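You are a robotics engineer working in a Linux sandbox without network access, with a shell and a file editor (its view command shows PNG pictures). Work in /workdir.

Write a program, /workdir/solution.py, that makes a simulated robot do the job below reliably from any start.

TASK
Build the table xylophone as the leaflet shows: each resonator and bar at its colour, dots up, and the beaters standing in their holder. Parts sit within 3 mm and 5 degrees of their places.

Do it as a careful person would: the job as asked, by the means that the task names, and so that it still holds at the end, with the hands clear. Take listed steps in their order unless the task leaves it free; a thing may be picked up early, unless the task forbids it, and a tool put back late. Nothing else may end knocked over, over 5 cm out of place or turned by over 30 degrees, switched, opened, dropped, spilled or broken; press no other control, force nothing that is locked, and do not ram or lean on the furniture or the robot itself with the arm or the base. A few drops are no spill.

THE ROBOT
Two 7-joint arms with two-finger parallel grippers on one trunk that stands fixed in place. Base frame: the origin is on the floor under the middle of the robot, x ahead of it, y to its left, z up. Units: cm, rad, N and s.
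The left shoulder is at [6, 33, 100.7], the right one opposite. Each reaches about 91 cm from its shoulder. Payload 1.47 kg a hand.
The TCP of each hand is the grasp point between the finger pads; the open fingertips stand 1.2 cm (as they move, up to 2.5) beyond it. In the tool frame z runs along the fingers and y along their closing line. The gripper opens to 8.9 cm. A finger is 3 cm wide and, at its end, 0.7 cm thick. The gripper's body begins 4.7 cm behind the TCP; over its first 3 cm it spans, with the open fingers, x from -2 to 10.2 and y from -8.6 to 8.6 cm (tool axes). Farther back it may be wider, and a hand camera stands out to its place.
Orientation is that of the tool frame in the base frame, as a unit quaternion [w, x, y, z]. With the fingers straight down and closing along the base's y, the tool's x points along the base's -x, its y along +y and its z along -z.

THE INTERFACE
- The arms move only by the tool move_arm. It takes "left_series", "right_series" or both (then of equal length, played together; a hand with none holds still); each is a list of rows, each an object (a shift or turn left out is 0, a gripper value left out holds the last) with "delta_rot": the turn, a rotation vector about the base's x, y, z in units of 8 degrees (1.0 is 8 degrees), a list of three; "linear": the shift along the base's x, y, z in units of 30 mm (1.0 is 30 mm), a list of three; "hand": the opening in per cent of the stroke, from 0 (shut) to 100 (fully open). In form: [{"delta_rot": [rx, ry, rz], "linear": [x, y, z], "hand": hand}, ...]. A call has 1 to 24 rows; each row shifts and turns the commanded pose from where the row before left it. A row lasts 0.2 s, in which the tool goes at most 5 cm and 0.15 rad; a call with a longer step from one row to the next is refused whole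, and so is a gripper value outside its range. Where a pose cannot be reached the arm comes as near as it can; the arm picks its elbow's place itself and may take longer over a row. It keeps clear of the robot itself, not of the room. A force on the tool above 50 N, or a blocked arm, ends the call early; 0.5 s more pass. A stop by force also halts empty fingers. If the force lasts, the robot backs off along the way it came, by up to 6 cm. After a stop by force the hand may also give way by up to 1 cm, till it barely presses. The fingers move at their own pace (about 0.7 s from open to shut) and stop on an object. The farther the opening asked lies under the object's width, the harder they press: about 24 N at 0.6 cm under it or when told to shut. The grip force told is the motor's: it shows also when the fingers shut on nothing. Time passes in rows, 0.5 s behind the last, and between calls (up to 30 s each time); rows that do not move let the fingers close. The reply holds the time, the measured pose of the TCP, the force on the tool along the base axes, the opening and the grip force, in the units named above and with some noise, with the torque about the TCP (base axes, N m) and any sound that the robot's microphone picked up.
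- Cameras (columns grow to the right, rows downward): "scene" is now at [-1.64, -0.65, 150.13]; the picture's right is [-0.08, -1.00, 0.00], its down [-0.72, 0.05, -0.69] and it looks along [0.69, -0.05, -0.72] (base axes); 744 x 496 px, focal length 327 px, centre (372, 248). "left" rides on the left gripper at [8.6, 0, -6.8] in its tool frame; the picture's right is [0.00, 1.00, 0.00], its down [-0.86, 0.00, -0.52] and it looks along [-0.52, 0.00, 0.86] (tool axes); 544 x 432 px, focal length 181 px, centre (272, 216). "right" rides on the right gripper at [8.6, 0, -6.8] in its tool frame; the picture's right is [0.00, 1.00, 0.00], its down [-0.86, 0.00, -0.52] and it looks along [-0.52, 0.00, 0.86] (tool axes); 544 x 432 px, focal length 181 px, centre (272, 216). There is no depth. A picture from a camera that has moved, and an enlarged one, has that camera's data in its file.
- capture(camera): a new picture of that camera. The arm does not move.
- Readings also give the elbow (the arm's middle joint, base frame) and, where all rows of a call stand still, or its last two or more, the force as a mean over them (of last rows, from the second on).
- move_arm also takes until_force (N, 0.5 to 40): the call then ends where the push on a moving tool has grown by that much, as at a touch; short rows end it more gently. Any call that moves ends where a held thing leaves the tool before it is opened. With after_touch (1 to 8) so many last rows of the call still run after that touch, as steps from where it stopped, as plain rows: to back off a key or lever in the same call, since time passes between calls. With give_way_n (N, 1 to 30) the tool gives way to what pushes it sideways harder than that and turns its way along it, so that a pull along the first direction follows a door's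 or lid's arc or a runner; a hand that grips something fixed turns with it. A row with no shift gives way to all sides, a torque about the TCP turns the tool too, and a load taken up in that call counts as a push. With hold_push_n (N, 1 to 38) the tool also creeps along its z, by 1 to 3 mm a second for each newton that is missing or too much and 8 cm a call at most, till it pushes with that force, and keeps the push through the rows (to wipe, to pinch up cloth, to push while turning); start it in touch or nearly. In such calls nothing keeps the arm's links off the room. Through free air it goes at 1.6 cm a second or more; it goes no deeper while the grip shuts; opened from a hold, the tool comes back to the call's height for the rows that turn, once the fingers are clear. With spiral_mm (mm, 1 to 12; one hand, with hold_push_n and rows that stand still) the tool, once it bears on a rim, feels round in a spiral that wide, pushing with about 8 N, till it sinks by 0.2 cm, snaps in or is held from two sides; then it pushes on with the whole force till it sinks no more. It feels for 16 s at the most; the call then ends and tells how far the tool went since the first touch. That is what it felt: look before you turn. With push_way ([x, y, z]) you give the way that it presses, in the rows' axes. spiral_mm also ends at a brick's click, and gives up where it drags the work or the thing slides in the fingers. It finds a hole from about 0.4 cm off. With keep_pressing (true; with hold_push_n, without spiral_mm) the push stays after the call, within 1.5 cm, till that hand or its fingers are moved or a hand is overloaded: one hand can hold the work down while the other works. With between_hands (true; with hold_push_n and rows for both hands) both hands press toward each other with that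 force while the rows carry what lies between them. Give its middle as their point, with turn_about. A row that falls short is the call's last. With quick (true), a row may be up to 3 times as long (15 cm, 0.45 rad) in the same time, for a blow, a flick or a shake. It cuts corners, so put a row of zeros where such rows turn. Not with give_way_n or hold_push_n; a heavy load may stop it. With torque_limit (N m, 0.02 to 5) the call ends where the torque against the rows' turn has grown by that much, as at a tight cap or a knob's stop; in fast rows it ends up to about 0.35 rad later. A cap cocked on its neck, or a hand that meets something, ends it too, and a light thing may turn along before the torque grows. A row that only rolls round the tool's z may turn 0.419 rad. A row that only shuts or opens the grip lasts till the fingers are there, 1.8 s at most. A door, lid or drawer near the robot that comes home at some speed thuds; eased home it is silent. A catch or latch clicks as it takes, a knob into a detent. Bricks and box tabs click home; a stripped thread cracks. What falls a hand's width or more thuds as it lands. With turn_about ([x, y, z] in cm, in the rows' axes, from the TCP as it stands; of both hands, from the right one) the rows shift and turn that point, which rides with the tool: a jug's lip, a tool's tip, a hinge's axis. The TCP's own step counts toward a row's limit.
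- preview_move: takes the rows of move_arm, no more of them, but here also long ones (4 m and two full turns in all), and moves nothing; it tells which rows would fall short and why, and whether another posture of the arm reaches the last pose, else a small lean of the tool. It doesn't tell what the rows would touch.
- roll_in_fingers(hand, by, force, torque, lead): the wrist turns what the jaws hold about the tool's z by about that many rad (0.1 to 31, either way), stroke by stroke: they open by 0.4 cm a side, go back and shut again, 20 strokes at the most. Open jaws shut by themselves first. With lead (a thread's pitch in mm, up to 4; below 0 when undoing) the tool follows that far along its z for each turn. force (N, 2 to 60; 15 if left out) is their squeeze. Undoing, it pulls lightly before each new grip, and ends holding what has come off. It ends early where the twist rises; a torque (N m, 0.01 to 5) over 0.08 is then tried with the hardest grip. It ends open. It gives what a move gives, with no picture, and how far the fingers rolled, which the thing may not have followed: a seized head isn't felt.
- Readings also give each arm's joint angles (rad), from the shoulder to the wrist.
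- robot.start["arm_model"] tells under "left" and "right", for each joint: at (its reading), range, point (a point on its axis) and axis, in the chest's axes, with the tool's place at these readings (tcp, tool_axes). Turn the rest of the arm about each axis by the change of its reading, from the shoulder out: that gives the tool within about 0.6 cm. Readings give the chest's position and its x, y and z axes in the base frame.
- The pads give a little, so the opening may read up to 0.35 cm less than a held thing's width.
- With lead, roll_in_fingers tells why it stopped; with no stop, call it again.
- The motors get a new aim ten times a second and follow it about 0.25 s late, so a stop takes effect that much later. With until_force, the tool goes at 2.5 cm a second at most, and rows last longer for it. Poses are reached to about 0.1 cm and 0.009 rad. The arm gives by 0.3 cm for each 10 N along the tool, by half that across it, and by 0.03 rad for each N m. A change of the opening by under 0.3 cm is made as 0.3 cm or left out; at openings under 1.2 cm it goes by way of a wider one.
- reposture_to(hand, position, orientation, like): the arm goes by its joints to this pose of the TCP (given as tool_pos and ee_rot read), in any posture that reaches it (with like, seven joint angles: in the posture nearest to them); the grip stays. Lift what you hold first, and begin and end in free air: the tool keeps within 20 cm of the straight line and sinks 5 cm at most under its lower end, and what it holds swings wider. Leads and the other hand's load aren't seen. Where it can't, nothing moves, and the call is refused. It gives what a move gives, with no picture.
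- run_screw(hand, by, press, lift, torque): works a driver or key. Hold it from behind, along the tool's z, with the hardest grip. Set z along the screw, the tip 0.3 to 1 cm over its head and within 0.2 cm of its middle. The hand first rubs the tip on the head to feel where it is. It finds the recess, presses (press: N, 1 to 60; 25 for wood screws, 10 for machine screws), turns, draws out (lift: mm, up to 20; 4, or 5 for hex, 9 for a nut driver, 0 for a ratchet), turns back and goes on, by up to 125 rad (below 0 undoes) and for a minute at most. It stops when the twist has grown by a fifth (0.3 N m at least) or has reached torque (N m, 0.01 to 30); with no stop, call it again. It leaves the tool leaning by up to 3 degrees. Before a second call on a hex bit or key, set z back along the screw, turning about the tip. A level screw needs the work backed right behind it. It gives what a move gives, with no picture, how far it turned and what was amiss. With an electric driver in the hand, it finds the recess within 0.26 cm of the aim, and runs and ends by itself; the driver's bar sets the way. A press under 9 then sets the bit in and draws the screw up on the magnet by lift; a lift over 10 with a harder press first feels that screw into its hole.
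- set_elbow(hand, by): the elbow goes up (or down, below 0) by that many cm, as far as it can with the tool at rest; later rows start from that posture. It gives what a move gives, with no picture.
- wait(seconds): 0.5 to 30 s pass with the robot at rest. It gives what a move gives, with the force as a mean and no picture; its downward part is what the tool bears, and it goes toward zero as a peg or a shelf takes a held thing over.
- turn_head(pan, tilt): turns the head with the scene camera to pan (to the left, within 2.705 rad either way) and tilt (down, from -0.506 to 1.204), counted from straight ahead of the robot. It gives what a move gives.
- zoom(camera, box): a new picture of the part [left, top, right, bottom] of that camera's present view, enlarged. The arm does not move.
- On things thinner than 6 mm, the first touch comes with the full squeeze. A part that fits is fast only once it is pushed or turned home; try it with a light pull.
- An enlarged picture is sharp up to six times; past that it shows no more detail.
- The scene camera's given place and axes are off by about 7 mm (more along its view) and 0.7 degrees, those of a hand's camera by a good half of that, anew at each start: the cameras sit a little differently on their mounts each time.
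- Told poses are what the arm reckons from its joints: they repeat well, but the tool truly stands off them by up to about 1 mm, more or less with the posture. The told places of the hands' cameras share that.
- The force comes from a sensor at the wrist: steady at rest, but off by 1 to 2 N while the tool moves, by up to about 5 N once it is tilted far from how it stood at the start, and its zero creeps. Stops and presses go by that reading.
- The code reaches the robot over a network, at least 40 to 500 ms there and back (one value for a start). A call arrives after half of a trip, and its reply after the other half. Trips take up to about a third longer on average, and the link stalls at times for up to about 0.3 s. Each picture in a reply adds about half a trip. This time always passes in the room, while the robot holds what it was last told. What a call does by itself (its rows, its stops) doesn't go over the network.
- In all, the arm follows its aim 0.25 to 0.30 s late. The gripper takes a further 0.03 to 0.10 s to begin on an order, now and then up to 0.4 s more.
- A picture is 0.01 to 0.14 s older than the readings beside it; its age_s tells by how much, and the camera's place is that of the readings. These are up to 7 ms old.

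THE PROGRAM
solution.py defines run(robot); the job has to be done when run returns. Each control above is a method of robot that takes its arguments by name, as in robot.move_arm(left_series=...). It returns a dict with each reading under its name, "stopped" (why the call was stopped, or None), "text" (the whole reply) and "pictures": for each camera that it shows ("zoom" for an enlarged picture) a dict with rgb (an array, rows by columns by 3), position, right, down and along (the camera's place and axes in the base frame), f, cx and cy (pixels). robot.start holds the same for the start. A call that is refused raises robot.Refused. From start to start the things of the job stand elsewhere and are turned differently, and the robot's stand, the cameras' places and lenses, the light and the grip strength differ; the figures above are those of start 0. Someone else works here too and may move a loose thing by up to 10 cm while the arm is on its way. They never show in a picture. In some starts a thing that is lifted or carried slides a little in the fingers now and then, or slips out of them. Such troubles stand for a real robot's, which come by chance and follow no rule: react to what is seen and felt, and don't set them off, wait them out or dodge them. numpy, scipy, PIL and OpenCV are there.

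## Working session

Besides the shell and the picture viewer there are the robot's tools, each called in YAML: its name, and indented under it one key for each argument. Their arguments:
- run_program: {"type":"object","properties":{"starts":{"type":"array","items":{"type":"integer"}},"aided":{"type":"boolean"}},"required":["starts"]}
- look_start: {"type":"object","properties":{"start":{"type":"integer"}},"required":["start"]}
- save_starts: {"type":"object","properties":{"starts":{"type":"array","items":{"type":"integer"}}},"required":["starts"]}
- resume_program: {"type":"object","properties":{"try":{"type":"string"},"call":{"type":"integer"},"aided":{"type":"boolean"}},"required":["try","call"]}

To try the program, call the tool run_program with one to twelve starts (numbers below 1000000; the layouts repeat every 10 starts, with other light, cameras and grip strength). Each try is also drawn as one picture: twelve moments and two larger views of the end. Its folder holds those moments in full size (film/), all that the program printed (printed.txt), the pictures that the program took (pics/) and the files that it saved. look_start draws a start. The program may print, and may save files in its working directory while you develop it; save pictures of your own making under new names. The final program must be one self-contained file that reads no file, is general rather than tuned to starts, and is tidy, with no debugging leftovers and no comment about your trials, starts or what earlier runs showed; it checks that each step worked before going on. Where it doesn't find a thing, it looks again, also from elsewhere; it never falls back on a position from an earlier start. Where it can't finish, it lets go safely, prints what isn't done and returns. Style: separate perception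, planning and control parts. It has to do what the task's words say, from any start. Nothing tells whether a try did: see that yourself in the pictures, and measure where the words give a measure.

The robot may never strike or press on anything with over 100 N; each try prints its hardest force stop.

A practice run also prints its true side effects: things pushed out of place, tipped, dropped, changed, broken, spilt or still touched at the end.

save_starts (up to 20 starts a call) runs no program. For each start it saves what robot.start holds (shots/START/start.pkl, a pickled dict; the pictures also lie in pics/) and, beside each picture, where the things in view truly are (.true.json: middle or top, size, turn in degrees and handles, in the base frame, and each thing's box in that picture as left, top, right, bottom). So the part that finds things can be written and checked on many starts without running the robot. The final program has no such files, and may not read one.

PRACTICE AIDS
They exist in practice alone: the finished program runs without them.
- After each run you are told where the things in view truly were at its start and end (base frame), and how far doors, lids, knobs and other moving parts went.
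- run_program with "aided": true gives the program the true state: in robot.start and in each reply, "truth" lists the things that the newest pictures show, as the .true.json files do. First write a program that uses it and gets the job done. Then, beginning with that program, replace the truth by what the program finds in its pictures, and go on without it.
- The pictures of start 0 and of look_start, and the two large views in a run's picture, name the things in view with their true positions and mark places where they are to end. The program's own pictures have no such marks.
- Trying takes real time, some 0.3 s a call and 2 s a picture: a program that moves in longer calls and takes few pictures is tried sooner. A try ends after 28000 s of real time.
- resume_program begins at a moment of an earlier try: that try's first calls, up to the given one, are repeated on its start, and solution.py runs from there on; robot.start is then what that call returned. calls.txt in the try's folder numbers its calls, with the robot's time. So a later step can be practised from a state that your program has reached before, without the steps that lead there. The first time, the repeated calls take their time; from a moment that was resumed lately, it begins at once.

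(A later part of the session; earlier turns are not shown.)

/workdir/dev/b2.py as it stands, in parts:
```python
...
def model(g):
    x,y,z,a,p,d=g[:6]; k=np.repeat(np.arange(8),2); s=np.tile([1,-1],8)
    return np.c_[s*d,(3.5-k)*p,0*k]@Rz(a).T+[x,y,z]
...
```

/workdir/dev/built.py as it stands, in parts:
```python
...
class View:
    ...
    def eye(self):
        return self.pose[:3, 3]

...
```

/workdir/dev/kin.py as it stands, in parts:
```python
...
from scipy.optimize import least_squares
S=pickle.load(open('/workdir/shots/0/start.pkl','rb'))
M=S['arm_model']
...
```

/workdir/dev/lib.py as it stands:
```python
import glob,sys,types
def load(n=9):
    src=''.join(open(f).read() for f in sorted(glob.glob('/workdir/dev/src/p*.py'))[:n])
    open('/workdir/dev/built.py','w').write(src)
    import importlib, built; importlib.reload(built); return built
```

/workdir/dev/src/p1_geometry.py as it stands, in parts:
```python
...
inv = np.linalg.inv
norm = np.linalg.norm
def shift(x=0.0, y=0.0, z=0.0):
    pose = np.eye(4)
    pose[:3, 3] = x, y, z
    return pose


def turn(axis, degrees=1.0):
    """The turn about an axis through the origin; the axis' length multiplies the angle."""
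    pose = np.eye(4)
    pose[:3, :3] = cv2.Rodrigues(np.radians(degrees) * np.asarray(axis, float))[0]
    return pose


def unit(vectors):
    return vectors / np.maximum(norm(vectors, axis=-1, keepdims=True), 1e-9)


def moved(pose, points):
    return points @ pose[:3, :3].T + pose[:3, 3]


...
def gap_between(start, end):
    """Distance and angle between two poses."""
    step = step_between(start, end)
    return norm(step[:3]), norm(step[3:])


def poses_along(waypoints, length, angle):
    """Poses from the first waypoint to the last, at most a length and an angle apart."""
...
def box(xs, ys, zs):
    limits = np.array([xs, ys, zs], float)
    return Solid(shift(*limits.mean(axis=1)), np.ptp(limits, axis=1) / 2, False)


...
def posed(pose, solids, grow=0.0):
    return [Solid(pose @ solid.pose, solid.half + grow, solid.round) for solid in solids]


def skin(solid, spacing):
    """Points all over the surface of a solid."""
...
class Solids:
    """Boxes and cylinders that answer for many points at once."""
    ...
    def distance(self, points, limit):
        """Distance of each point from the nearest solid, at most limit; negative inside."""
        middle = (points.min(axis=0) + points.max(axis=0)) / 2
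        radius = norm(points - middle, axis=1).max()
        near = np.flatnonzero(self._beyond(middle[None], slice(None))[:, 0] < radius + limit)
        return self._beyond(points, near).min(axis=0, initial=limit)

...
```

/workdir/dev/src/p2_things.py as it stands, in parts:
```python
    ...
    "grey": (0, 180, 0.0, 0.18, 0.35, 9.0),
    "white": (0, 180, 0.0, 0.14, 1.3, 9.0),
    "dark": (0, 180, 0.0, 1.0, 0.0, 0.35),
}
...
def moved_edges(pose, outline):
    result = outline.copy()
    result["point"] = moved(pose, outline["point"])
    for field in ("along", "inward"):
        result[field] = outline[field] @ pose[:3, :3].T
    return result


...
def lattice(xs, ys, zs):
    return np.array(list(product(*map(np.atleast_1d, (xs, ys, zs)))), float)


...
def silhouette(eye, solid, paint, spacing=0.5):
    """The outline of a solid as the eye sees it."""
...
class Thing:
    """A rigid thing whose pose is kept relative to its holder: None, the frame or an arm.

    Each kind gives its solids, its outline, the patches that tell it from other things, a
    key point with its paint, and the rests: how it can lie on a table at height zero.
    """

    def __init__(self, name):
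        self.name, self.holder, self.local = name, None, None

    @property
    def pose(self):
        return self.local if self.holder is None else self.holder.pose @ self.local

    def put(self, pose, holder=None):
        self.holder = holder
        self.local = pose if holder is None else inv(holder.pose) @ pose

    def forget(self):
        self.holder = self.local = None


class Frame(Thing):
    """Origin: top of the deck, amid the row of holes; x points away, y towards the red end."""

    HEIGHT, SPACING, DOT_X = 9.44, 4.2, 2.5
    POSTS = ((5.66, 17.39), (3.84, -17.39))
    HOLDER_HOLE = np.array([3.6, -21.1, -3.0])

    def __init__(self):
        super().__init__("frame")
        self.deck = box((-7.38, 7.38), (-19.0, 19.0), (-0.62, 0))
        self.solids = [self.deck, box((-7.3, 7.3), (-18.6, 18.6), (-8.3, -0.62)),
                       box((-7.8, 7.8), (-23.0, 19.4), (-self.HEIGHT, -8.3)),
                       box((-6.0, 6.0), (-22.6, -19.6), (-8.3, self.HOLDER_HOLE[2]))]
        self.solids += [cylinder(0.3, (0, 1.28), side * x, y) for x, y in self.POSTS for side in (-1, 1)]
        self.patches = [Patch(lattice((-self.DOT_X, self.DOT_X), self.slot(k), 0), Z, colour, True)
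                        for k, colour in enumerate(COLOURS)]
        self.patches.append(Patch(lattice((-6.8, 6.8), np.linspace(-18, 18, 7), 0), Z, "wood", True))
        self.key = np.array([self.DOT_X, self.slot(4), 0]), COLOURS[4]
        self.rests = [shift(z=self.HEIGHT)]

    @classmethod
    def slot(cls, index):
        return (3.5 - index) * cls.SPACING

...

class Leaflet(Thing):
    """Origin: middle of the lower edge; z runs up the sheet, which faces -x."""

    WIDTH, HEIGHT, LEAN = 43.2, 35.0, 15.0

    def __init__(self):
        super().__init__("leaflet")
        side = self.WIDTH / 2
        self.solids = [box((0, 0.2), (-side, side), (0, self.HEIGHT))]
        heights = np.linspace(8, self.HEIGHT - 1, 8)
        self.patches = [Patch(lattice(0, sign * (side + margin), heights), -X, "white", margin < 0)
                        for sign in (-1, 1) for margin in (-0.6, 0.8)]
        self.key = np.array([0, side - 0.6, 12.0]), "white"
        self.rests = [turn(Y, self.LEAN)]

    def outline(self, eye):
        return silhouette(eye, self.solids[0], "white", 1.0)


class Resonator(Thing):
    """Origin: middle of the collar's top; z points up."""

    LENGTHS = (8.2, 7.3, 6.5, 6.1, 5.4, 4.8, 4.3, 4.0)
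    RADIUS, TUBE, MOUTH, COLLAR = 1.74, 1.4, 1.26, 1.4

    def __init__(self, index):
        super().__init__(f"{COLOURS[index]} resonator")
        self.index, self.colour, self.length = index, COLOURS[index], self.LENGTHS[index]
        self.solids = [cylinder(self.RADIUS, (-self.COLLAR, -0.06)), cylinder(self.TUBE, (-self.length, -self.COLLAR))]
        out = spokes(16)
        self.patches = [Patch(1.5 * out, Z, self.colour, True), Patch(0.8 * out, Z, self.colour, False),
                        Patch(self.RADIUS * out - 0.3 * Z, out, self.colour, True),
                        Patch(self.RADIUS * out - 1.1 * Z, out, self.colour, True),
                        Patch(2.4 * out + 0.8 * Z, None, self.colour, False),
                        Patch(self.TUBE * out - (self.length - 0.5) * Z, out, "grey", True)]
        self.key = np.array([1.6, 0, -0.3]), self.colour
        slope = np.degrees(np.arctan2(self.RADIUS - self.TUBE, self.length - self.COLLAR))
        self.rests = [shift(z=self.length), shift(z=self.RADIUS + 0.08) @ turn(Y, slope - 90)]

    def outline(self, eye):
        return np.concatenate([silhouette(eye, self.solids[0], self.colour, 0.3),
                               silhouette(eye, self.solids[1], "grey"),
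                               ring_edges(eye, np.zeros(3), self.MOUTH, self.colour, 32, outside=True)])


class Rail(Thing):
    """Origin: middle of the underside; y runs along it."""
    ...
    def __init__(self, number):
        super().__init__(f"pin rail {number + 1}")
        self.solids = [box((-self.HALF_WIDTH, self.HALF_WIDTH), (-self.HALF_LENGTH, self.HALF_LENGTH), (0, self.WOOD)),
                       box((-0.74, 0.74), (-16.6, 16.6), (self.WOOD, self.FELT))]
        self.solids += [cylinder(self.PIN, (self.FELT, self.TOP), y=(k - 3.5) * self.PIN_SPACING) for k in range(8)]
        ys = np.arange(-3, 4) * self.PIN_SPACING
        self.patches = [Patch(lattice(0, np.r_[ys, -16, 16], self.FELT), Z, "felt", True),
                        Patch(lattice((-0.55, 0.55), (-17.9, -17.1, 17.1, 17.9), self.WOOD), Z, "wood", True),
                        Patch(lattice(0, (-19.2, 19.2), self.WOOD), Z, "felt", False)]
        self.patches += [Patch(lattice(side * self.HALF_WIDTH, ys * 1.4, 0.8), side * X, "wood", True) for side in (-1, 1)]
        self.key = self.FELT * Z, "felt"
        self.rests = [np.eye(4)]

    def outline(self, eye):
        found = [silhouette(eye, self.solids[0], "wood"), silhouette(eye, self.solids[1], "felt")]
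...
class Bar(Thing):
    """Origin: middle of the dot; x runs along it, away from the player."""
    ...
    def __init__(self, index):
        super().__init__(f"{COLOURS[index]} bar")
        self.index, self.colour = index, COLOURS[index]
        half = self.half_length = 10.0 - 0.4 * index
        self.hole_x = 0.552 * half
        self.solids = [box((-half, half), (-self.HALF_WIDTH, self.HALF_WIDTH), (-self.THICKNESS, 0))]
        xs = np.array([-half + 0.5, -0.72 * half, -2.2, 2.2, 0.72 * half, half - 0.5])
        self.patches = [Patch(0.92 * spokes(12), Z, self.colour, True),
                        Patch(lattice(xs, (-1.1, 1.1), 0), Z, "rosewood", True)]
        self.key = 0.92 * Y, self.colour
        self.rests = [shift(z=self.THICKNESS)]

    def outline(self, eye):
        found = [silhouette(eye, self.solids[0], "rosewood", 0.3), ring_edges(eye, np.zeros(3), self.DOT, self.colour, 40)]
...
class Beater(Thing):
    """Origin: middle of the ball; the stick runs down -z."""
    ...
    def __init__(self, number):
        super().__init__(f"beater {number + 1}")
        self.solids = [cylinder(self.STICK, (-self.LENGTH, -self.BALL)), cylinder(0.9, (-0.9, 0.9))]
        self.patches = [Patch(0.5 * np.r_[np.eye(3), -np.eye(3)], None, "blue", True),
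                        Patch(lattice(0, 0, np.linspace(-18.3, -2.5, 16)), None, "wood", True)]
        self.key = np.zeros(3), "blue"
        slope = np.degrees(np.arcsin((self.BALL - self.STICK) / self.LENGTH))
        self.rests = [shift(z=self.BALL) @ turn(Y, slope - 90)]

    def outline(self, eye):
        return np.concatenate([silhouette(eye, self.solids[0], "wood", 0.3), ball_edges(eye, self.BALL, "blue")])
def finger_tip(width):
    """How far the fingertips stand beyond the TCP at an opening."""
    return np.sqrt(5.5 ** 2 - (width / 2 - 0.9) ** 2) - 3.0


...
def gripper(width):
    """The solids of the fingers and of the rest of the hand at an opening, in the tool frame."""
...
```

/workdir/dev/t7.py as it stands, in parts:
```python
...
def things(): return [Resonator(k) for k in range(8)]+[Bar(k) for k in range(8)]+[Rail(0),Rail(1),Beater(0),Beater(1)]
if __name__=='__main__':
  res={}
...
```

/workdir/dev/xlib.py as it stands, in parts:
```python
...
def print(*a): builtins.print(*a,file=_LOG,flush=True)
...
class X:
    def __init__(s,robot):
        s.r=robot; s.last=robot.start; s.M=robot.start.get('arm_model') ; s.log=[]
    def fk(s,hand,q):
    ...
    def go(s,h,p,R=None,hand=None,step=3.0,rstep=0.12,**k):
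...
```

View /workdir/dev/m.png

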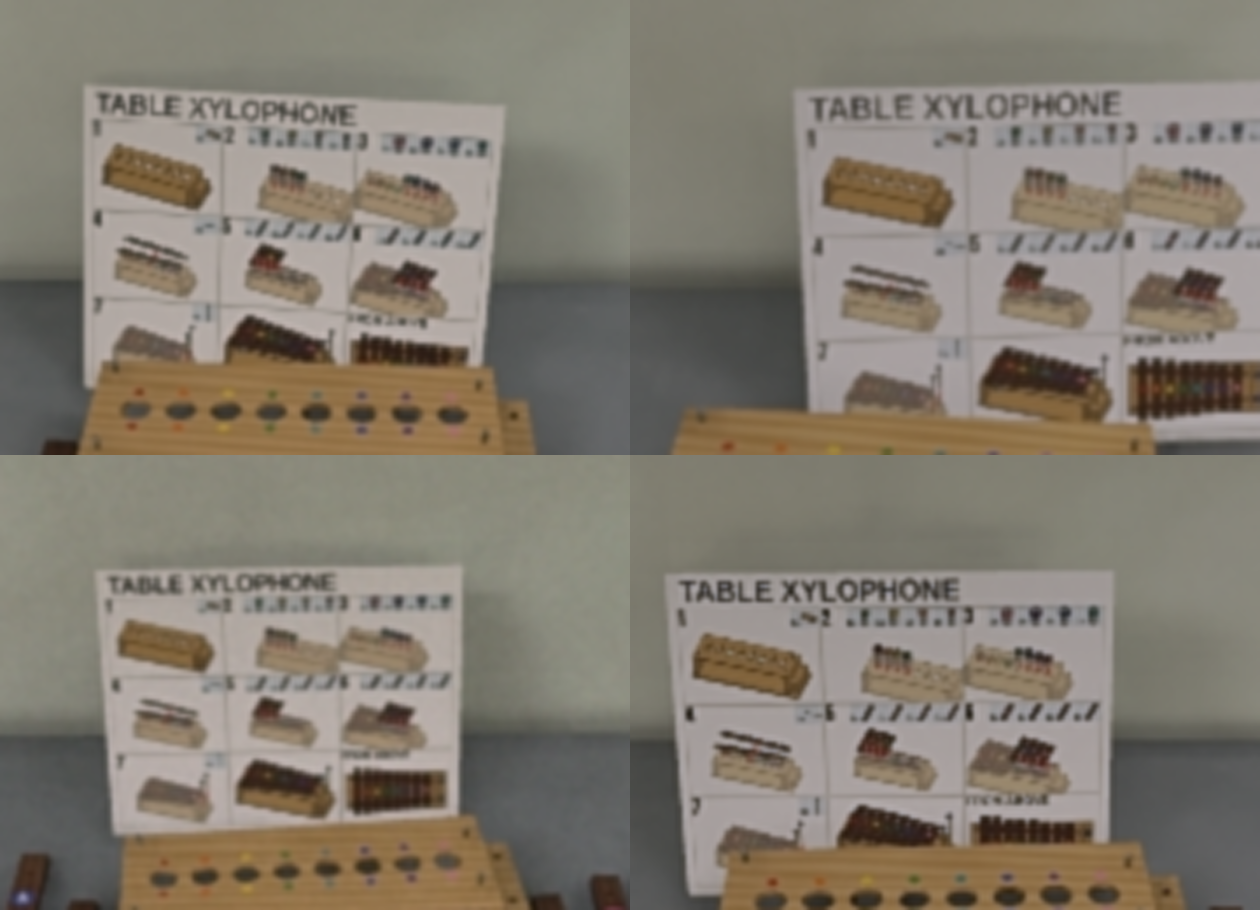

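```bash
cd /workdir/dev; python3 - <<'E'
p='src/p2_things.py'; s=open(p).read()
a=s.index("class Leaflet("); b=s.index("class Resonator(")
s=s[:a]+s[b:]
s=s.replace('''    "white": (0, 180, 0.0, 0.14, 1.3, 9.0),\n''','')
s=s.replace('''    Each kind gives its solids, its outline, the patches that tell it from other things, a
    key point with its paint, and the rests: how it can lie on a table at height zero.
    """
''','''    Each kind gives its solids, its outline, the patches that tell it from other things, a
    key point with its paint, and its rests: how it can lie on a table at height zero.
    A part also gives its twists: the turns about its z that leave it as it was; its entry:
    how far above its seat it begins to engage; and its drop: from how high it may be let go.
    """
''')
s=s.replace('''    def forget(self):
        self.holder = self.local = None
''','''    def forget(self):
        self.holder = self.local = None

    def like(self, pose, model):
        """Of all the poses that look the same as pose, the one nearest to the model."""
        relative = inv(pose) @ model
        angle = np.degrees(np.arctan2(relative[1, 0] - relative[0, 1], relative[0, 0] + relative[1, 1]))
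        period = 360 / len(self.twists)
        return pose @ turn(Z, angle if period < 90 else period * round(angle / period))
''')
s=s.replace('''        self.rests = [shift(z=self.HEIGHT)]
''','''        self.rests, self.twists = [shift(z=self.HEIGHT)], (0,)
        self.leaflet_space = posed(shift(12.5) @ turn(Y, 12), [box((0, 25), (-30, 30), (0, 32))])
''')
s=s.replace('''turn(Y, slope - 90)]

    def outline(self, eye):
        return np.concatenate([silhouette(eye, self.solids[0], self.colour, 0.3),''','''turn(Y, slope - 90)]
        self.twists, self.entry = range(0, 360, 10), self.length - self.COLLAR
        self.drop = min(self.entry - 0.8, 2.6)

    def outline(self, eye):
        return np.concatenate([silhouette(eye, self.solids[0], self.colour, 0.3),''')
s=s.replace('''        self.rests = [np.eye(4)]
''','''        self.rests = [np.eye(4)]
        self.twists, self.entry, self.drop = (0, 180), 1.3, 0.15
''')
s=s.replace('''        self.rests = [shift(z=self.THICKNESS)]
''','''        self.rests = [shift(z=self.THICKNESS)]
        self.twists, self.entry, self.drop = (0,), Rail.TOP - Rail.FELT, 0.45
''')
s=s.replace('''        self.rests = [shift(z=self.BALL) @ turn(Y, slope - 90)]
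''','''        self.rests = [shift(z=self.BALL) @ turn(Y, slope - 90)]
        self.twists, self.entry, self.drop = range(0, 360, 10), Frame.HOLDER_DEPTH, 1.5
''')
s=s.replace("    HOLDER_HOLE = np.array([3.6, -21.1, -3.0])\n","    HOLDER_HOLE, HOLDER_DEPTH = np.array([3.6, -21.1, -3.0]), 5.0\n")
s=s.rstrip()+'''


class World:
    """All that is known about the table: its height and where each thing is."""

    def __init__(self):
        self.table_height, self.frame = None, Frame()
        self.resonators, self.bars = [Resonator(k) for k in range(8)], [Bar(k) for k in range(8)]
        self.rails, self.beaters = [Rail(0), Rail(1)], [Beater(0), Beater(1)]
        self.parts = self.resonators + self.rails + self.bars + self.beaters
        self.seated = {}

    def loose(self):
        return [part for part in self.parts if part.local is not None and part.holder is None]

    def lost(self):
        return [part for part in self.parts if part.local is None]

    def solids(self, but=(), grow=0.0):
        things = [thing for thing in [self.frame] + self.parts if thing.local is not None and thing not in but]
        return [solid for thing in things for solid in posed(thing.pose, thing.solids, grow)]

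    def obstacles(self, but=()):
        table = box((45, 115), (-150, 150), (self.table_height - 4, self.table_height))
        return Solids(self.solids(but) + posed(self.frame.pose, self.frame.leaflet_space) + [table])

    def assembly_outline(self, eye):
        """The outline of the frame with all that sits on it, in the frame's axes."""
        return np.concatenate([self.frame.outline(eye)] + [
            moved_edges(part.local, part.outline(moved(inv(part.local), eye))) for part in self.seated])

    def side_for(self, part):
        """The seat that a rail or beater takes: 1 for the far one, which comes first, else -1."""
        if part in self.seated:
            return self.seated[part]
        return -1 if any(type(other) is type(part) and side > 0 for other, side in self.seated.items()) else 1

    def seat(self, part):
        """The pose in which a part belongs on the frame."""
        frame, side = self.frame, self.side_for(part)
        if isinstance(part, Resonator):
            local = shift(0, frame.slot(part.index), part.COLLAR)
        elif isinstance(part, Rail):
            (x_red, y_red), (x_pink, y_pink) = frame.POSTS
            local = shift(side * (x_red + x_pink) / 2) @ turn(Z, -side * np.degrees(np.arctan2(x_red - x_pink, y_red - y_pink)))
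        elif isinstance(part, Bar):
            pin = np.array([0, (3.5 - part.index) * Rail.PIN_SPACING, Rail.FELT])
            pins = [moved(rail.local, pin * (1, np.sign(rail.local[1, 1]), 1)) for rail in self.rails]
            near, far = sorted(pins, key=lambda point: point[0])
            local = shift(*(near + far)[:2] / 2, Rail.FELT + part.THICKNESS) @ turn(Z, heading(far - near))
        else:
            local = shift(*frame.HOLDER_HOLE * (side, 1, 1) + (part.LENGTH - frame.HOLDER_DEPTH) * Z)
        return frame.pose @ local

'''
open(p,'w').write(s)
p='src/p1_geometry.py'; s=open(p).read()
s=s.replace('''def moved(pose, points):''','''def heading(vector):
    return np.degrees(np.arctan2(vector[1], vector[0]))


def raised(pose, by):
    return shift(z=by) @ pose


def levelled(pose):
    return shift(*pose[:3, 3]) @ turn(Z, heading(pose[:3, 0]))


def moved(pose, points):''')
open(p,'w').write(s)
E
cat > src/p4_planning.py <<'E'

# ======================================================================================
# Planning
# ======================================================================================

HANDS = ("left", "right")
READY_X, READY_HEIGHT = 60.0, 32.0


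def pointing(azimuth, pitch):
    """The tool pitched forward from straight down, its camera on top and its fingers level."""
    return turn(Z, azimuth) @ turn(Y, -pitch) @ turn(X, 180)


class Chain:
    """The kinematics of one arm. Like the robot, it follows a path with the least joint motion."""

    LONGEST_STRETCH, TOOL_LENGTH, WRIST_OFFSET = 63.6, 24.7, 7.6

    def __init__(self, model, chest):
        self.axes, self.points = unit(np.array(model["axis"], float)), np.array(model["point"]) + chest
        self.zero, self.limits = np.array(model["at"]), np.array(model["range"])
        self.tool = shift(*np.add(model["tcp"], chest))
        self.tool[:3, :3] = Rotation.from_matrix(np.transpose(model["tool_axes"])).as_matrix()
        self.shoulder = self.points[0]

    def forward(self, joints):
        """The tool's pose, and each joint's axis and a point on it."""
        rotation, offset, axes, points = np.eye(3), np.zeros(3), [], []
        for axis, point, angle in zip(self.axes, self.points, joints - self.zero):
            axes.append(rotation @ axis)
            points.append(rotation @ point + offset)
            rotation = rotation @ cv2.Rodrigues(axis * angle)[0]
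            offset = points[-1] - rotation @ point
        pose = shift(*offset)
        pose[:3, :3] = rotation
        return pose @ self.tool, np.array(axes), np.array(points)

    def solve(self, joints, target, rounds):
        """Joints near the given ones that reach the target, with the points of the arm; or None."""
        for _ in range(rounds):
            pose, axes, points = self.forward(joints)
            error = np.r_[target[:3, 3] - pose[:3, 3], 25 * cv2.Rodrigues(target[:3, :3] @ pose[:3, :3].T)[0].ravel()]
            if norm(error) < 0.05:
                return joints, points
            jacobian = np.c_[np.cross(axes, pose[:3, 3] - points), 25 * axes].T
            step = jacobian.T @ np.linalg.solve(jacobian @ jacobian.T + 0.3 * np.eye(6), error)
            joints = joints + step * min(1, 0.5 / np.abs(step).max())
        return None

    def stretch(self, pose):
        """The least distance from shoulder to wrist with which the tool has this pose."""
        wrist = moved(inv(pose), self.shoulder) + self.TOOL_LENGTH * Z
        return np.hypot(wrist[2], norm(wrist[:2]) - self.WRIST_OFFSET)

    def postures(self, pose):
        """Some postures with the elbow up that reach the pose."""
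        found = []
        wrists = ((0, 0.5), (0, -0.5), (1.2, 0.6), (-1.2, 0.6))
        for (swing, elbow), (roll, bend) in product(((0.3, 0), (0.7, -0.7), (-0.1, 0.7)), wrists):
            seed = np.array([swing, 0.6, elbow, 1.6, roll, bend, -roll])
            relative = inv(self.forward(seed)[0]) @ pose
            seed[6] += np.arctan2(relative[1, 0] - relative[0, 1], relative[0, 0] + relative[1, 1]) * self._roll_sign()
            solved = self.solve(seed, pose, 30)
            if solved:
                joints = np.where(self.limits[:, 1] > np.pi, solved[0], (solved[0] + np.pi) % (2 * np.pi) - np.pi)
                if all(np.abs(joints - other).max() > 0.25 for other in found):
                    found.append(joints)
        return found

    def _roll_sign(self):
        return np.sign(self.axes[6] @ self.tool[:3, 2])

    def follow(self, joints, poses, obstacles):
        """How awkward it is to follow the poses from these joints, and the joints at each; or None."""
        track, arms = [], []
        for pose in poses:
            solved = self.solve(joints, pose, 8)
            if not solved or np.abs(solved[0] - joints).max() > 0.6:
                return None
            joints, points = solved
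            if np.minimum(joints - self.limits[:, 0], self.limits[:, 1] - joints).min() < 0.12:
                return None
            track.append(joints)
            arms.append(points)
        track, arms = np.array(track), np.array(arms)
        elbows, wrists = arms[:, 3], arms[:, 4]
        forearms = np.concatenate([wrists + share * (elbows - wrists) for share in (0, 0.2, 0.5, 1)])
        room = obstacles.distance(forearms, 12).min() - 6.5
        inward = (np.sign(self.shoulder[1]) * (self.shoulder[1] - elbows[:, 1])).max()
        if room < 0 or inward > 22 or track[:, 5].min() < -1.3:
            return None
        margin = np.minimum(track - self.limits[:, 0], self.limits[:, 1] - track).min()
        steps = np.abs(np.diff(track, axis=0, prepend=track[:1]))
        cost = (np.exp(-margin / 0.25) + 0.5 * np.exp(-room / 1.5) + 2 * steps.max() + 0.03 * steps.sum()
                + 0.03 * max(inward - 5, 0) + 0.03 * max(self.shoulder[2] - elbows[:, 2].min(), 0))
        return cost, track

    def posture_for(self, waypoints, obstacles):
        """The best posture at the first waypoint for following them all, with its cost; or None."""
        backwards = poses_along(waypoints, 3.0, 6.0)[::-1]
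        options = [self.follow(joints, backwards, obstacles) for joints in self.postures(backwards[0])]
        return min(((cost, track[-1]) for cost, track in filter(None, options)), key=lambda option: option[0], default=None)


# The tool's pose in the part's frame, the part's width there, and the openings worth trying.
Grasp = namedtuple("Grasp", "pose width openings cost")


def grasp_at(corner, pitch, width, plays, cost, rest=np.eye(4)):
    """The grasp that puts the lowest corner of the fingers at a point of the resting part."""
    pose = inv(shift(*-rest[:3, 3]) @ rest) @ pointing(0, pitch)
    pose[:3, 3] = corner - pose[:3, :3] @ (-1.5, 0, finger_tip(width))
    return Grasp(pose, width, [round(width + play, 1) for play in plays], cost)


def grasps_for(part):
    if isinstance(part, Resonator):
        width, plays = 2 * part.RADIUS, (1.5, 0.9, 0.45)
        return ([grasp_at(((pitch - 45) / 100, 0, -1.2), pitch, width, plays, abs(pitch - 50) / 50)
                 for pitch in (50, 58, 42, 34, 26, 66)]
                + [grasp_at((-1.0, 0, -0.95), pitch, width, plays, 0.5, part.rests[1]) for pitch in (55, 45)])
    if isinstance(part, Rail):
        return [grasp_at((0.4, pins * part.PIN_SPACING, part.FELT + 0.3), pitch, part.PIN_SPACING + 2 * part.PIN, (1.6, 0.8),
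                         abs(pitch - 58) / 20 + 2 * abs(pins)) for pitch in (58, 52, 63) for pins in (0, -1, 1)]
    if isinstance(part, Bar):
        return [grasp_at((-back, 0, -0.9), pitch, 2 * part.HALF_WIDTH, (1.3, 0.8, 0.36), abs(pitch - 56) / 25 + back ** 2 / 25)
                for pitch in (56, 62, 66, 48, 38, 25) for back in (0.0, 1.5, 3.0, 4.5, 6.0, 7.5) if back < part.half_length - 1.5]
    rest = part.rests[0]
    return [grasp_at((0.25 - moved(rest, -down * Z)[2], 0, -down), pitch, 2 * part.STICK, (3.2, 2.2, 1.4),
                     abs(pitch - 40) / 40 + (down - 4.5) / 10, rest) for pitch in (40, 48, 32, 15) for down in (4.5, 7.0)]


@lru_cache(maxsize=None)
def hand_skin(width):
    fingers, rest = gripper(width)
    return (np.concatenate([skin(solid, 0.6) for solid in fingers]),
            np.concatenate([skin(solid, 1.7) for solid in rest]))


def hand_room(obstacles, pose, width):
    """The hand's distance from the obstacles beyond the least that is allowed."""
    fingers, rest = hand_skin(round(width, 1))
    room = obstacles.distance(moved(pose, fingers), 2.5).min() + 0.03
    return room if room < 0 else min(room, obstacles.distance(moved(pose, rest), 3.0).min() - 0.35)


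def route(obstacles, start, end, width, lifts, load=None):
    """The lowest free way up, across and down, as waypoints; lifts are the least at both ends."""
    for height in np.arange(min(start[2, 3] + lifts[0], end[2, 3] + lifts[1]), 122, 1.5):
        first, last = (raised(pose, max(lift, height - pose[2, 3])) for pose, lift in zip((start, end), lifts))
        for back in (0, 5):
            across = [first, shift(-back) @ first, last] if back else [first, last]
            if all(hand_room(obstacles, pose, width) > 1.0
                   and (load is None or obstacles.distance(moved(pose, load), 2).min() > 1.4)
                   for pose in poses_along(across, 2.0, 6.0)[1:]):
                return [start] + across + [end]
    return None


def release_for(obstacles, pose, grasp, drop):
    """The least height above a pose, with the opening, at which the hand can let go; or None."""
    for height in np.arange(0.1, drop + 0.01, 0.3):
        for opening in grasp.openings:
            room = hand_room(obstacles, raised(pose, height), opening)
            if room > (0 if opening == grasp.openings[-1] else 0.25):
                return height, opening, room
    return None


# approach: from the ready pose down to the grasp; carry: from the grasp to the release.
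Plan = namedtuple("Plan", "hand part grasp opening joints approach carry spot")
Option = namedtuple("Option", "cost pose opening")


class Planner:
    def __init__(self, world, chains):
        self.world, self.chains = world, chains

    def ready_above(self, pose):
        """A pose high above and short of everything, in which the arm may change its posture."""
        return shift(min(READY_X - pose[0, 3], 0), 0, self.world.table_height + READY_HEIGHT - pose[2, 3]) @ pose

    def strain(self, hand, pose):
        """How uncomfortable a pose of the tool is; infinite where it is of no use."""
        chain = self.chains[hand]
        if pose[2, 2] > -0.3 or abs(pose[2, 1]) > 0.25:
            return np.inf
        stretch = chain.stretch(pose)
        slant = 1 - unit(pose[:2, 2]) @ unit((pose[:3, 3] - chain.shoulder)[:2])
        if stretch > chain.LONGEST_STRETCH or slant * norm(pose[:2, 2]) > 1.0:
            return np.inf
        return max(stretch - 59, 0) ** 2 / 25 + 1.5 * slant * norm(pose[:2, 2])

    def _reachable(self, hand, part, pose, grasp):
        tools = [pose @ turn(Z, twist) @ grasp.pose for twist in part.twists]
        return [(strain, tool) for tool in tools if (strain := self.strain(hand, tool)) < np.inf]

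    def _picks(self, obstacles, reachable, grasp):
        for strain, tool in reachable:
            for opening in grasp.openings:
                room = hand_room(obstacles, tool, opening)
                if room > 0.15:
                    yield Option(strain + np.exp(-room / 0.3) + 0.3 * np.exp(grasp.width - opening), tool, opening)
                    break

    def _places(self, obstacles, reachable, grasp, drop):
        for strain, tool in reachable:
            release = release_for(obstacles, tool, grasp, drop)
            if release:
                height, opening, room = release
                yield Option(strain + 0.25 * height + 0.3 * np.exp(-room / 0.3), raised(tool, height), opening)

    def pairings(self, part, start, goal, drop):
        """All ways to take the part at the start and let it go at the goal, best first."""
        obstacles, found = self.world.obstacles([part]), []
        for hand, grasp in product(HANDS, grasps_for(part)):
            places = self._reachable(hand, part, goal, grasp)
            picks = list(self._picks(obstacles, self._reachable(hand, part, start, grasp), grasp)) if places else []
            places = list(self._places(obstacles, places, grasp, drop)) if picks else []
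            found += [(grasp.cost + pick.cost + place.cost + gap_between(pick.pose, place.pose)[1] / 300, hand, grasp, pick, place)
                      for pick, place in product(picks, places)]
        return sorted(found, key=lambda pairing: pairing[0])

    def transfer(self, part, start, spot=None):
        """A plan that takes the part from the start to its seat, or to a spot on the table; or None."""
        goal, entry, drop = (self.world.seat(part), part.entry, part.drop) if spot is None else (spot, 0.0, 0.15)
        obstacles, tried = self.world.obstacles([part]), []
        points = np.concatenate([skin(solid, 1.0) for solid in part.solids])
        for _, hand, grasp, pick, place in self.pairings(part, start, goal, drop):
            if any(hand == other and gap_between(pick.pose, a)[1] + gap_between(place.pose, b)[1] < 15
                   and gap_between(pick.pose, a)[0] < 1 for other, a, b in tried):
                continue
            tried.append((hand, pick.pose, place.pose))
            lifts = (2.0 + (part.entry if start[2, 3] > goal[2, 3] - 2 and spot is None else 0), entry + 1.5)
            carry = route(obstacles, pick.pose, place.pose, grasp.width, lifts, moved(inv(grasp.pose), points))
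            approach = carry and route(obstacles, self.ready_above(pick.pose), pick.pose, pick.opening, (0, 9.0))
            posture = approach and self.chains[hand].posture_for(approach + carry[1:], obstacles)
            if posture:
                return Plan(hand, part, grasp, pick.opening, posture[1], approach, carry, spot)
            if len(tried) > 14:
                break
        return None

    def spots(self, part, area):
        """Free resting poses on the table within the area (a polygon), those with most room first."""
        obstacles, rest = self.world.obstacles([part]), raised(part.rests[0], self.world.table_height)
        points = np.concatenate([skin(solid, 2.0) for solid in part.solids])
        middle = moved(rest, points).mean(axis=0)
        if isinstance(part, Resonator):
            yaws = (0,)
        else:
            yaws = {Bar: range(-45, 46, 15), Rail: (-15, 0, 15), Beater: range(-90, 91, 30)}[type(part)]
        found = []
        for (x, y, _), yaw in product(lattice(np.arange(50, 80, 3), np.arange(-42, 43, 6), 0), yaws):
            pose = shift(x, y) @ turn(Z, yaw) @ shift(-middle[0], -middle[1]) @ rest
            shape = moved(pose, points)
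            room = obstacles.distance(shape * (1, 1, 0) + (self.world.table_height + 3.2) * Z, 4.0).min()
            flat = Solids(self.world.solids([part])).distance(shape, 5.0).min()
            if min(room, flat) > 2.0 and cv2.pointPolygonTest(area, (float(x), float(y)), True) > 2:
                found.append((flat, pose))
        return [pose for _, pose in sorted(found, key=lambda spot: -spot[0])]

    def least_strain(self, part, start, goal):
        """A quick lower bound on the cost of a transfer, from reach alone."""
        def best(hand, pose, grasp):
            return min((strain for strain, _ in self._reachable(hand, part, pose, grasp)), default=np.inf)
        return min(grasp.cost + best(hand, start, grasp) + best(hand, goal, grasp)
                   for hand, grasp in product(HANDS, grasps_for(part)))

    def by_way_of_table(self, part, area):
        """A plan that lays the part on a spot from which it can be taken to its seat; or None."""
        seat = self.world.seat(part)
        ranked = [(self.least_strain(part, part.pose, spot) + self.least_strain(part, spot, seat), spot)
                  for spot in self.spots(part, area)]
        for cost, spot in sorted(ranked, key=lambda option: option[0])[:20]:
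            plan = cost < np.inf and self.transfer(part, spot) and self.transfer(part, part.pose, spot)
            if plan:
                return plan
        return None

E
cat > t9.py <<'E'
import lib; B=lib.load(4); from built import *
import pickle,time,sys
np.set_printoptions(precision=2,suppress=True,linewidth=170)
cal=pickle.load(open('cal.pkl','rb')); lay=pickle.load(open('lay.pkl','rb'))
S=pickle.load(open('/workdir/shots/0/start.pkl','rb'))
chains={h:Chain(S['arm_model'][h],np.array(S['chest position'])) for h in HANDS}
def world(s):
    w=World(); w.frame.put(levelled(cal[s]['frame'])); w.table_height=w.frame.pose[2,3]-9.44
    for th,p in zip(w.resonators+w.bars+w.rails+w.beaters,lay[s]):
        if isinstance(th,Bar) and p[0,0]<0: p=p@turn(Z,180)
        th.put(p)
    return w
def desc(T): return f"az{heading(T[:3,2]):.0f} p{np.degrees(np.arccos(-T[2,2])):.0f}"
def show(p,t): 
    print(f"  {p.part.name:17s}{p.hand[0]} {'STAGE '+str(p.spot[:2,3].round(0)) if p.spot is not None else ''} c{p.grasp.cost:.1f} pick {desc(p.carry[0])} o{p.opening} place {desc(p.carry[-1])} st{chains[p.hand].stretch(p.carry[-1]):.1f} lift{p.carry[1][2,3]-p.carry[0][2,3]:.0f} n{len(p.carry)} q{p.joints} {time.time()-t:.1f}s")
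def sim(w,verbose=True):
    P=Planner(w,chains); area=cv2.convexHull(np.concatenate([moved(p.pose,skin(p.solids[0],9))[:,:2] for p in w.parts]).astype(np.float32)); st=[]
    for step in (w.resonators[:4],w.resonators[4:],sorted(w.rails,key=lambda r:r.pose[0,3]),w.bars[:4],w.bars[4:],w.beaters):
        todo=list(step)
        while todo:
            t=time.time(); plan=next(filter(None,(P.transfer(p,p.pose) for p in todo)),None) or next(filter(None,(P.by_way_of_table(p,area) for p in todo)),None)
            if not plan: print('  FAIL',[p.name for p in todo]); 
            elif verbose or plan.spot is not None or plan.grasp.cost>0.7: show(plan,t)
            for p in ([plan.part] if plan else list(todo)):
                if plan and plan.spot is not None: p.put(plan.spot)
                else: side=w.side_for(p); p.put(w.seat(p),w.frame); w.seated[p]=side; todo.remove(p)
if __name__=='__main__':
    for s in map(int,sys.argv[2:]): print(s); sim(world(s),int(sys.argv[1]))
E
export OMP_NUM_THREADS=1 OPENBLAS_NUM_THREADS=1; time python3 t9.py 1 10
```

```text
10
  red resonator    l  c0.0 pick az-47 p50 o5.0 place az-21 p50 st53.6 lift11 n4 q[ 0.49  0.96  0.85  0.96 -1.08  0.66  0.55] 0.4s
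  orange resonator l  c0.0 pick az-8 p50 o5.0 place az-21 p50 st54.3 lift12 n4 q[ 0.74 -0.56 -0.8   2.54 -0.88  0.21  0.49] 0.7s
  yellow resonator r  c0.2 pick az-0 p58 o5.0 place az39 p58 st61.3 lift12 n4 q[-0.35 -0.17 -0.21  2.32 -1.69 -0.44  1.36] 0.3s
  green resonator  l  c0.0 pick az8 p50 o5.0 place az-21 p50 st56.7 lift12 n4 q[-2.19  0.43  1.83  2.27 -0.78  0.18  0.33] 0.6s
  teal resonator   r  c0.0 pick az22 p50 o5.0 place az39 p50 st58.9 lift12 n4 q[-2.23  0.32  2.39  2.43  0.07  0.1  -0.36] 0.9s
  blue resonator   l  c0.0 pick az1 p50 o5.0 place az-21 p50 st60.0 lift12 n4 q[-1.46  0.02  1.19  1.87 -2.71 -0.44  2.57] 0.4s
  purple resonator r  c0.0 pick az11 p50 o5.0 place az39 p50 st56.3 lift12 n4 q[ 1.27 -0.59 -0.89  2.21  2.15 -0.59 -2.43] 0.8s
  pink resonator   r  c0.0 pick az43 p50 o5.0 place az39 p50 st55.4 lift12 n4 q[ 0.37  0.61  0.67  1.43 -0.97  0.45  0.75] 0.8s
  pin rail 1       l  c0.0 pick az-1 p58 o6.2 place az-4 p58 st61.5 lift12 n4 q[ 0.31  0.04  0.56  2.04 -1.29  0.73  1.72] 0.5s
  pin rail 2       r  c0.0 pick az3 p58 o6.2 place az2 p58 st55.3 lift8 n5 q[ 0.22  0.17  0.51  1.91 -1.37  0.62  1.64] 0.3s
  red bar          l  c0.0 pick az-2 p56 o4.5 place az-1 p56 st52.4 lift14 n4 q[-0.74 -0.3   1.01  2.37  1.21 -0.02 -0.88] 0.3s
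  orange bar       r  c1.8 pick az-3 p48 o4.5 place az-1 p48 st62.4 lift16 n4 q[ 1.15  0.09 -1.4   1.84 -2.68 -0.49  2.65] 2.1s
  yellow bar       l  c0.0 pick az1 p56 o4.5 place az-1 p56 st54.8 lift16 n4 q[ 1.16  0.64 -1.86  2.18 -1.44 -0.92  1.6 ] 0.3s
  green bar        r  c0.1 pick az-5 p56 o4.5 place az-1 p56 st59.4 lift16 n4 q[-0.19 -0.22  0.24  2.36 -1.21  0.08  1.32] 0.3s
  teal bar         r  c0.0 pick az-14 p56 o4.5 place az-1 p56 st58.5 lift16 n4 q[ 1.09  0.65 -1.87  2.15 -1.47 -0.8   1.75] 0.4s
  blue bar         l  c0.0 pick az-3 p56 o4.5 place az-1 p56 st60.2 lift16 n4 q[ 0.54 -0.26 -0.69  2.46 -0.77 -0.1   0.52] 0.3s
  purple bar       l  c0.1 pick az-5 p56 o4.5 place az-1 p56 st61.2 lift16 n4 q[ 0.39  0.19 -1.1   2.   -1.73 -0.76  1.44] 0.4s
  pink bar         r  c0.0 pick az-1 p56 o4.5 place az-1 p56 st53.4 lift14 n4 q[-0.18 -0.23  0.27  2.5   0.4  -0.12 -0.29] 0.3s
  FAIL ['beater 1', 'beater 2']
real	1m16.690s
user	1m13.984s
sys	0m1.620s
```

```bash
cd /workdir/dev; cat > t10.py <<'E'
from t9 import *
w=world(10)
for p in w.resonators+w.rails+w.bars: side=w.side_for(p); p.put(w.seat(p),w.frame); w.seated[p]=side
P=Planner(w,chains)
for b in w.beaters:
    print(b.pose[:3,3],b.pose[:3,2],b.pose[:3,0]); ob=w.obstacles([b])
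    for h in HANDS:
      for g in grasps_for(b):
        r=P._reachable(h,b,b.pose,g); q=P._reachable(h,b,w.seat(b),g)
        print(h,round(g.cost,2),[(desc(t),round(hand_room(ob,t,2.2),2)) for s,t in r],len(q),[(desc(t),round(hand_room(ob,t,4.0),1)) for s,t in q[:3]])
E
python3 t10.py | cut -c1-200
```

```text
[68.73 21.38 75.24] [0.15 0.99 0.04] [-0.01 -0.04  1.  ]
left 0.0 [('az-98 p40', np.float64(-0.25)), ('az-110 p41', np.float64(-0.04)), ('az-87 p41', np.float64(-0.04))] 0 []
left 0.25 [('az-98 p40', np.float64(-0.71)), ('az-110 p41', np.float64(-0.04)), ('az-87 p41', np.float64(-0.04))] 0 []
left 0.2 [('az-98 p48', np.float64(-0.23)), ('az-107 p49', np.float64(-0.04)), ('az-90 p49', np.float64(-0.04))] 0 []
left 0.45 [('az-98 p48', np.float64(-0.22)), ('az-107 p49', np.float64(-0.04)), ('az-90 p49', np.float64(-0.04))] 0 []
left 0.2 [('az-98 p32', np.float64(-0.97)), ('az-114 p33', np.float64(-0.04)), ('az-83 p33', np.float64(-0.04))] 0 []
left 0.45 [('az-98 p32', np.float64(-0.8)), ('az-114 p33', np.float64(-0.04)), ('az-83 p33', np.float64(-0.04))] 0 []
left 0.62 [('az-98 p15', np.float64(-0.83)), ('az-131 p18', np.float64(-0.04)), ('az-66 p18', np.float64(-0.04))] 0 []
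left 0.88 [('az-98 p15', np.float64(-1.01)), ('az-131 p18', np.float64(-0.04)), ('az-66 p18', np.float64(-0.04))] 0 []
right 0.0 [] 11 [('az-41 p48', np.float64(0.2)), ('az-31 p48', np.float64(0.7)), ('az-21 p48', np.float64(1.9))]
right 0.25 [] 11 [('az-41 p48', np.float64(-0.8)), ('az-31 p48', np.float64(-0.2)), ('az-21 p48', np.float64(0.2))]
right 0.2 [] 10 [('az-31 p40', np.float64(2.2)), ('az-21 p40', np.float64(2.3)), ('az-11 p40', np.float64(2.4))]
right 0.45 [] 11 [('az-41 p40', np.float64(-0.2)), ('az-31 p40', np.float64(0.5)), ('az-21 p40', np.float64(0.5))]
right 0.2 [] 11 [('az-41 p56', np.float64(-0.7)), ('az-31 p56', np.float64(-0.4)), ('az-21 p56', np.float64(0.5))]
right 0.45 [] 11 [('az-41 p56', np.float64(-0.1)), ('az-31 p56', np.float64(-0.1)), ('az-21 p56', np.float64(-0.1))]
right 0.62 [] 0 []
right 0.88 [] 0 []
[ 69.86 -18.96  75.24] [ 0.09 -1.    0.04] [-0.    0.04  1.  ]
left 0.0 [] 0 []
left 0.25 [] 0 []
left 0.2 [] 0 []
left 0.45 [] 0 []
left 0.2 [] 0 []
left 0.45 [] 0 []
left 0.62 [] 0 []
left 0.88 [] 0 []
right 0.0 [('az95 p40', np.float64(-0.66)), ('az84 p41', np.float64(-0.04)), ('az106 p41', np.float64(-0.04))] 11 [('az-41 p48', np.float64(0.2)), ('az-31 p48', np.float64(0.7)), ('az-21 p48', np.floa
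right 0.25 [('az95 p40', np.float64(-1.53)), ('az84 p41', np.float64(-0.04)), ('az106 p41', np.float64(-0.04))] 11 [('az-41 p48', np.float64(-0.8)), ('az-31 p48', np.float64(-0.2)), ('az-21 p48', np.f
right 0.2 [('az95 p48', np.float64(-0.73)), ('az86 p49', np.float64(-0.04)), ('az103 p49', np.float64(-0.04))] 10 [('az-31 p40', np.float64(2.2)), ('az-21 p40', np.float64(2.3)), ('az-11 p40', np.floa
right 0.45 [('az95 p48', np.float64(-1.57)), ('az86 p49', np.float64(-0.04)), ('az103 p49', np.float64(-0.04))] 11 [('az-41 p40', np.float64(-0.2)), ('az-31 p40', np.float64(0.5)), ('az-21 p40', np.fl
right 0.2 [('az95 p32', np.float64(-1.09)), ('az80 p33', np.float64(-0.04)), ('az110 p33', np.float64(-0.04))] 11 [('az-41 p56', np.float64(-0.7)), ('az-31 p56', np.float64(-0.4)), ('az-21 p56', np.fl
right 0.45 [('az95 p32', np.float64(-1.5)), ('az80 p33', np.float64(-0.04)), ('az110 p33', np.float64(-0.04))] 11 [('az-41 p56', np.float64(-0.1)), ('az-31 p56', np.float64(-0.1)), ('az-21 p56', np.fl
right 0.62 [('az95 p15', np.float64(-1.36)), ('az62 p18', np.float64(-0.04)), ('az128 p18', np.float64(-0.04))] 0 []
right 0.88 [('az95 p15', np.float64(-1.42)), ('az62 p18', np.float64(-0.04)), ('az128 p18', np.float64(-0.04))] 0 []
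```

```bash
cd /workdir/dev; cat > t11.py <<'E'
from t9 import *
for s in range(10,20):
    w=world(s); F=inv(w.frame.pose)
    print(s,' | '.join(f"ball {moved(F,b.pose[:3,3])[:2].round(1)} tip {moved(F@b.pose,-19*Z)[:2].round(1)}" for b in w.beaters),' rails X',[round((F@r.pose)[0,3],1) for r in w.rails],'inner bars',[(F@w.bars[k].pose)[:2,3].round(1) for k in(0,3)])
E
python3 t11.py | sed 's/np.float64//g;s/array//g'
```

```text
10 ball [-13.6  18.9] tip [-16.1   0.1] | ball [-11.9 -21.4] tip [-13.8  -2.5]  rails X [(-28.8), (-21.6)] inner bars [([-5., 24.]), ([ -7.9, -28.2])]
11 ball [-12.7  17.5] tip [-17.  -1.] | ball [-11.6 -23.1] tip [-14.7  -4.4]  rails X [(-27.3), (-22.3)] inner bars [([-9.4, 23.7]), ([ -1.8, -28.5])]
12 ball [-10.9 -23.6] tip [-12.7  -4.7] | ball [-13.9  16. ] tip [-12.3  -2.9]  rails X [(-25.8), (-17.2)] inner bars [([-6.1, 23.7]), ([ -0.5, -29.2])]
13 ball [-11.1  21. ] tip [-13.1   2.1] | ball [-15.9 -18.6] tip [-13.1   0.1]  rails X [(-18.3), (-22.5)] inner bars [([-3.3, 26.1]), ([ -6.2, -26.9])]
14 ball [-15.  -22.9] tip [-17.5  -4.1] | ball [-17.8  16.9] tip [-12.   -1.2]  rails X [(-29.0), (-23.4)] inner bars [([-8.9, 23.7]), ([ -9.7, -28.7])]
15 ball [-11.7 -21.7] tip [-11.9  -2.8] | ball [-11.9  19.9] tip [-12.1   0.9]  rails X [(-22.2), (-15.6)] inner bars [([ 0.9, 25.2]), ([ -3.2, -26.9])]
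16 ball [-11.   21.7] tip [-11.3   2.7] | ball [-13.9 -22.5] tip [-13.3  -3.5]  rails X [(-22.2), (-17.4)] inner bars [([-2.1, 25.9]), ([ -1.6, -27.6])]
17 ball [-11.9  16.7] tip [-14.9  -2.1] | ball [-12.6 -23.5] tip [-11.3  -4.6]  rails X [(-26.4), (-20.3)] inner bars [([-4.2, 23.5]), ([ -5.4, -28.5])]
18 ball [-13.4  20.2] tip [-12.6   1.2] | ball [-13.9 -20.5] tip [-12.4  -1.6]  rails X [(-23.0), (-17.9)] inner bars [([-4.2, 26.4]), ([ -7.9, -27.1])]
19 ball [-13.3  19.5] tip [-15.8   0.7] | ball [-20.4 -19.8] tip [-17.3  -1.1]  rails X [(-22.6), (-28.3)] inner bars [([-3.1, 24.6]), ([-13.5, -26.4])]
```

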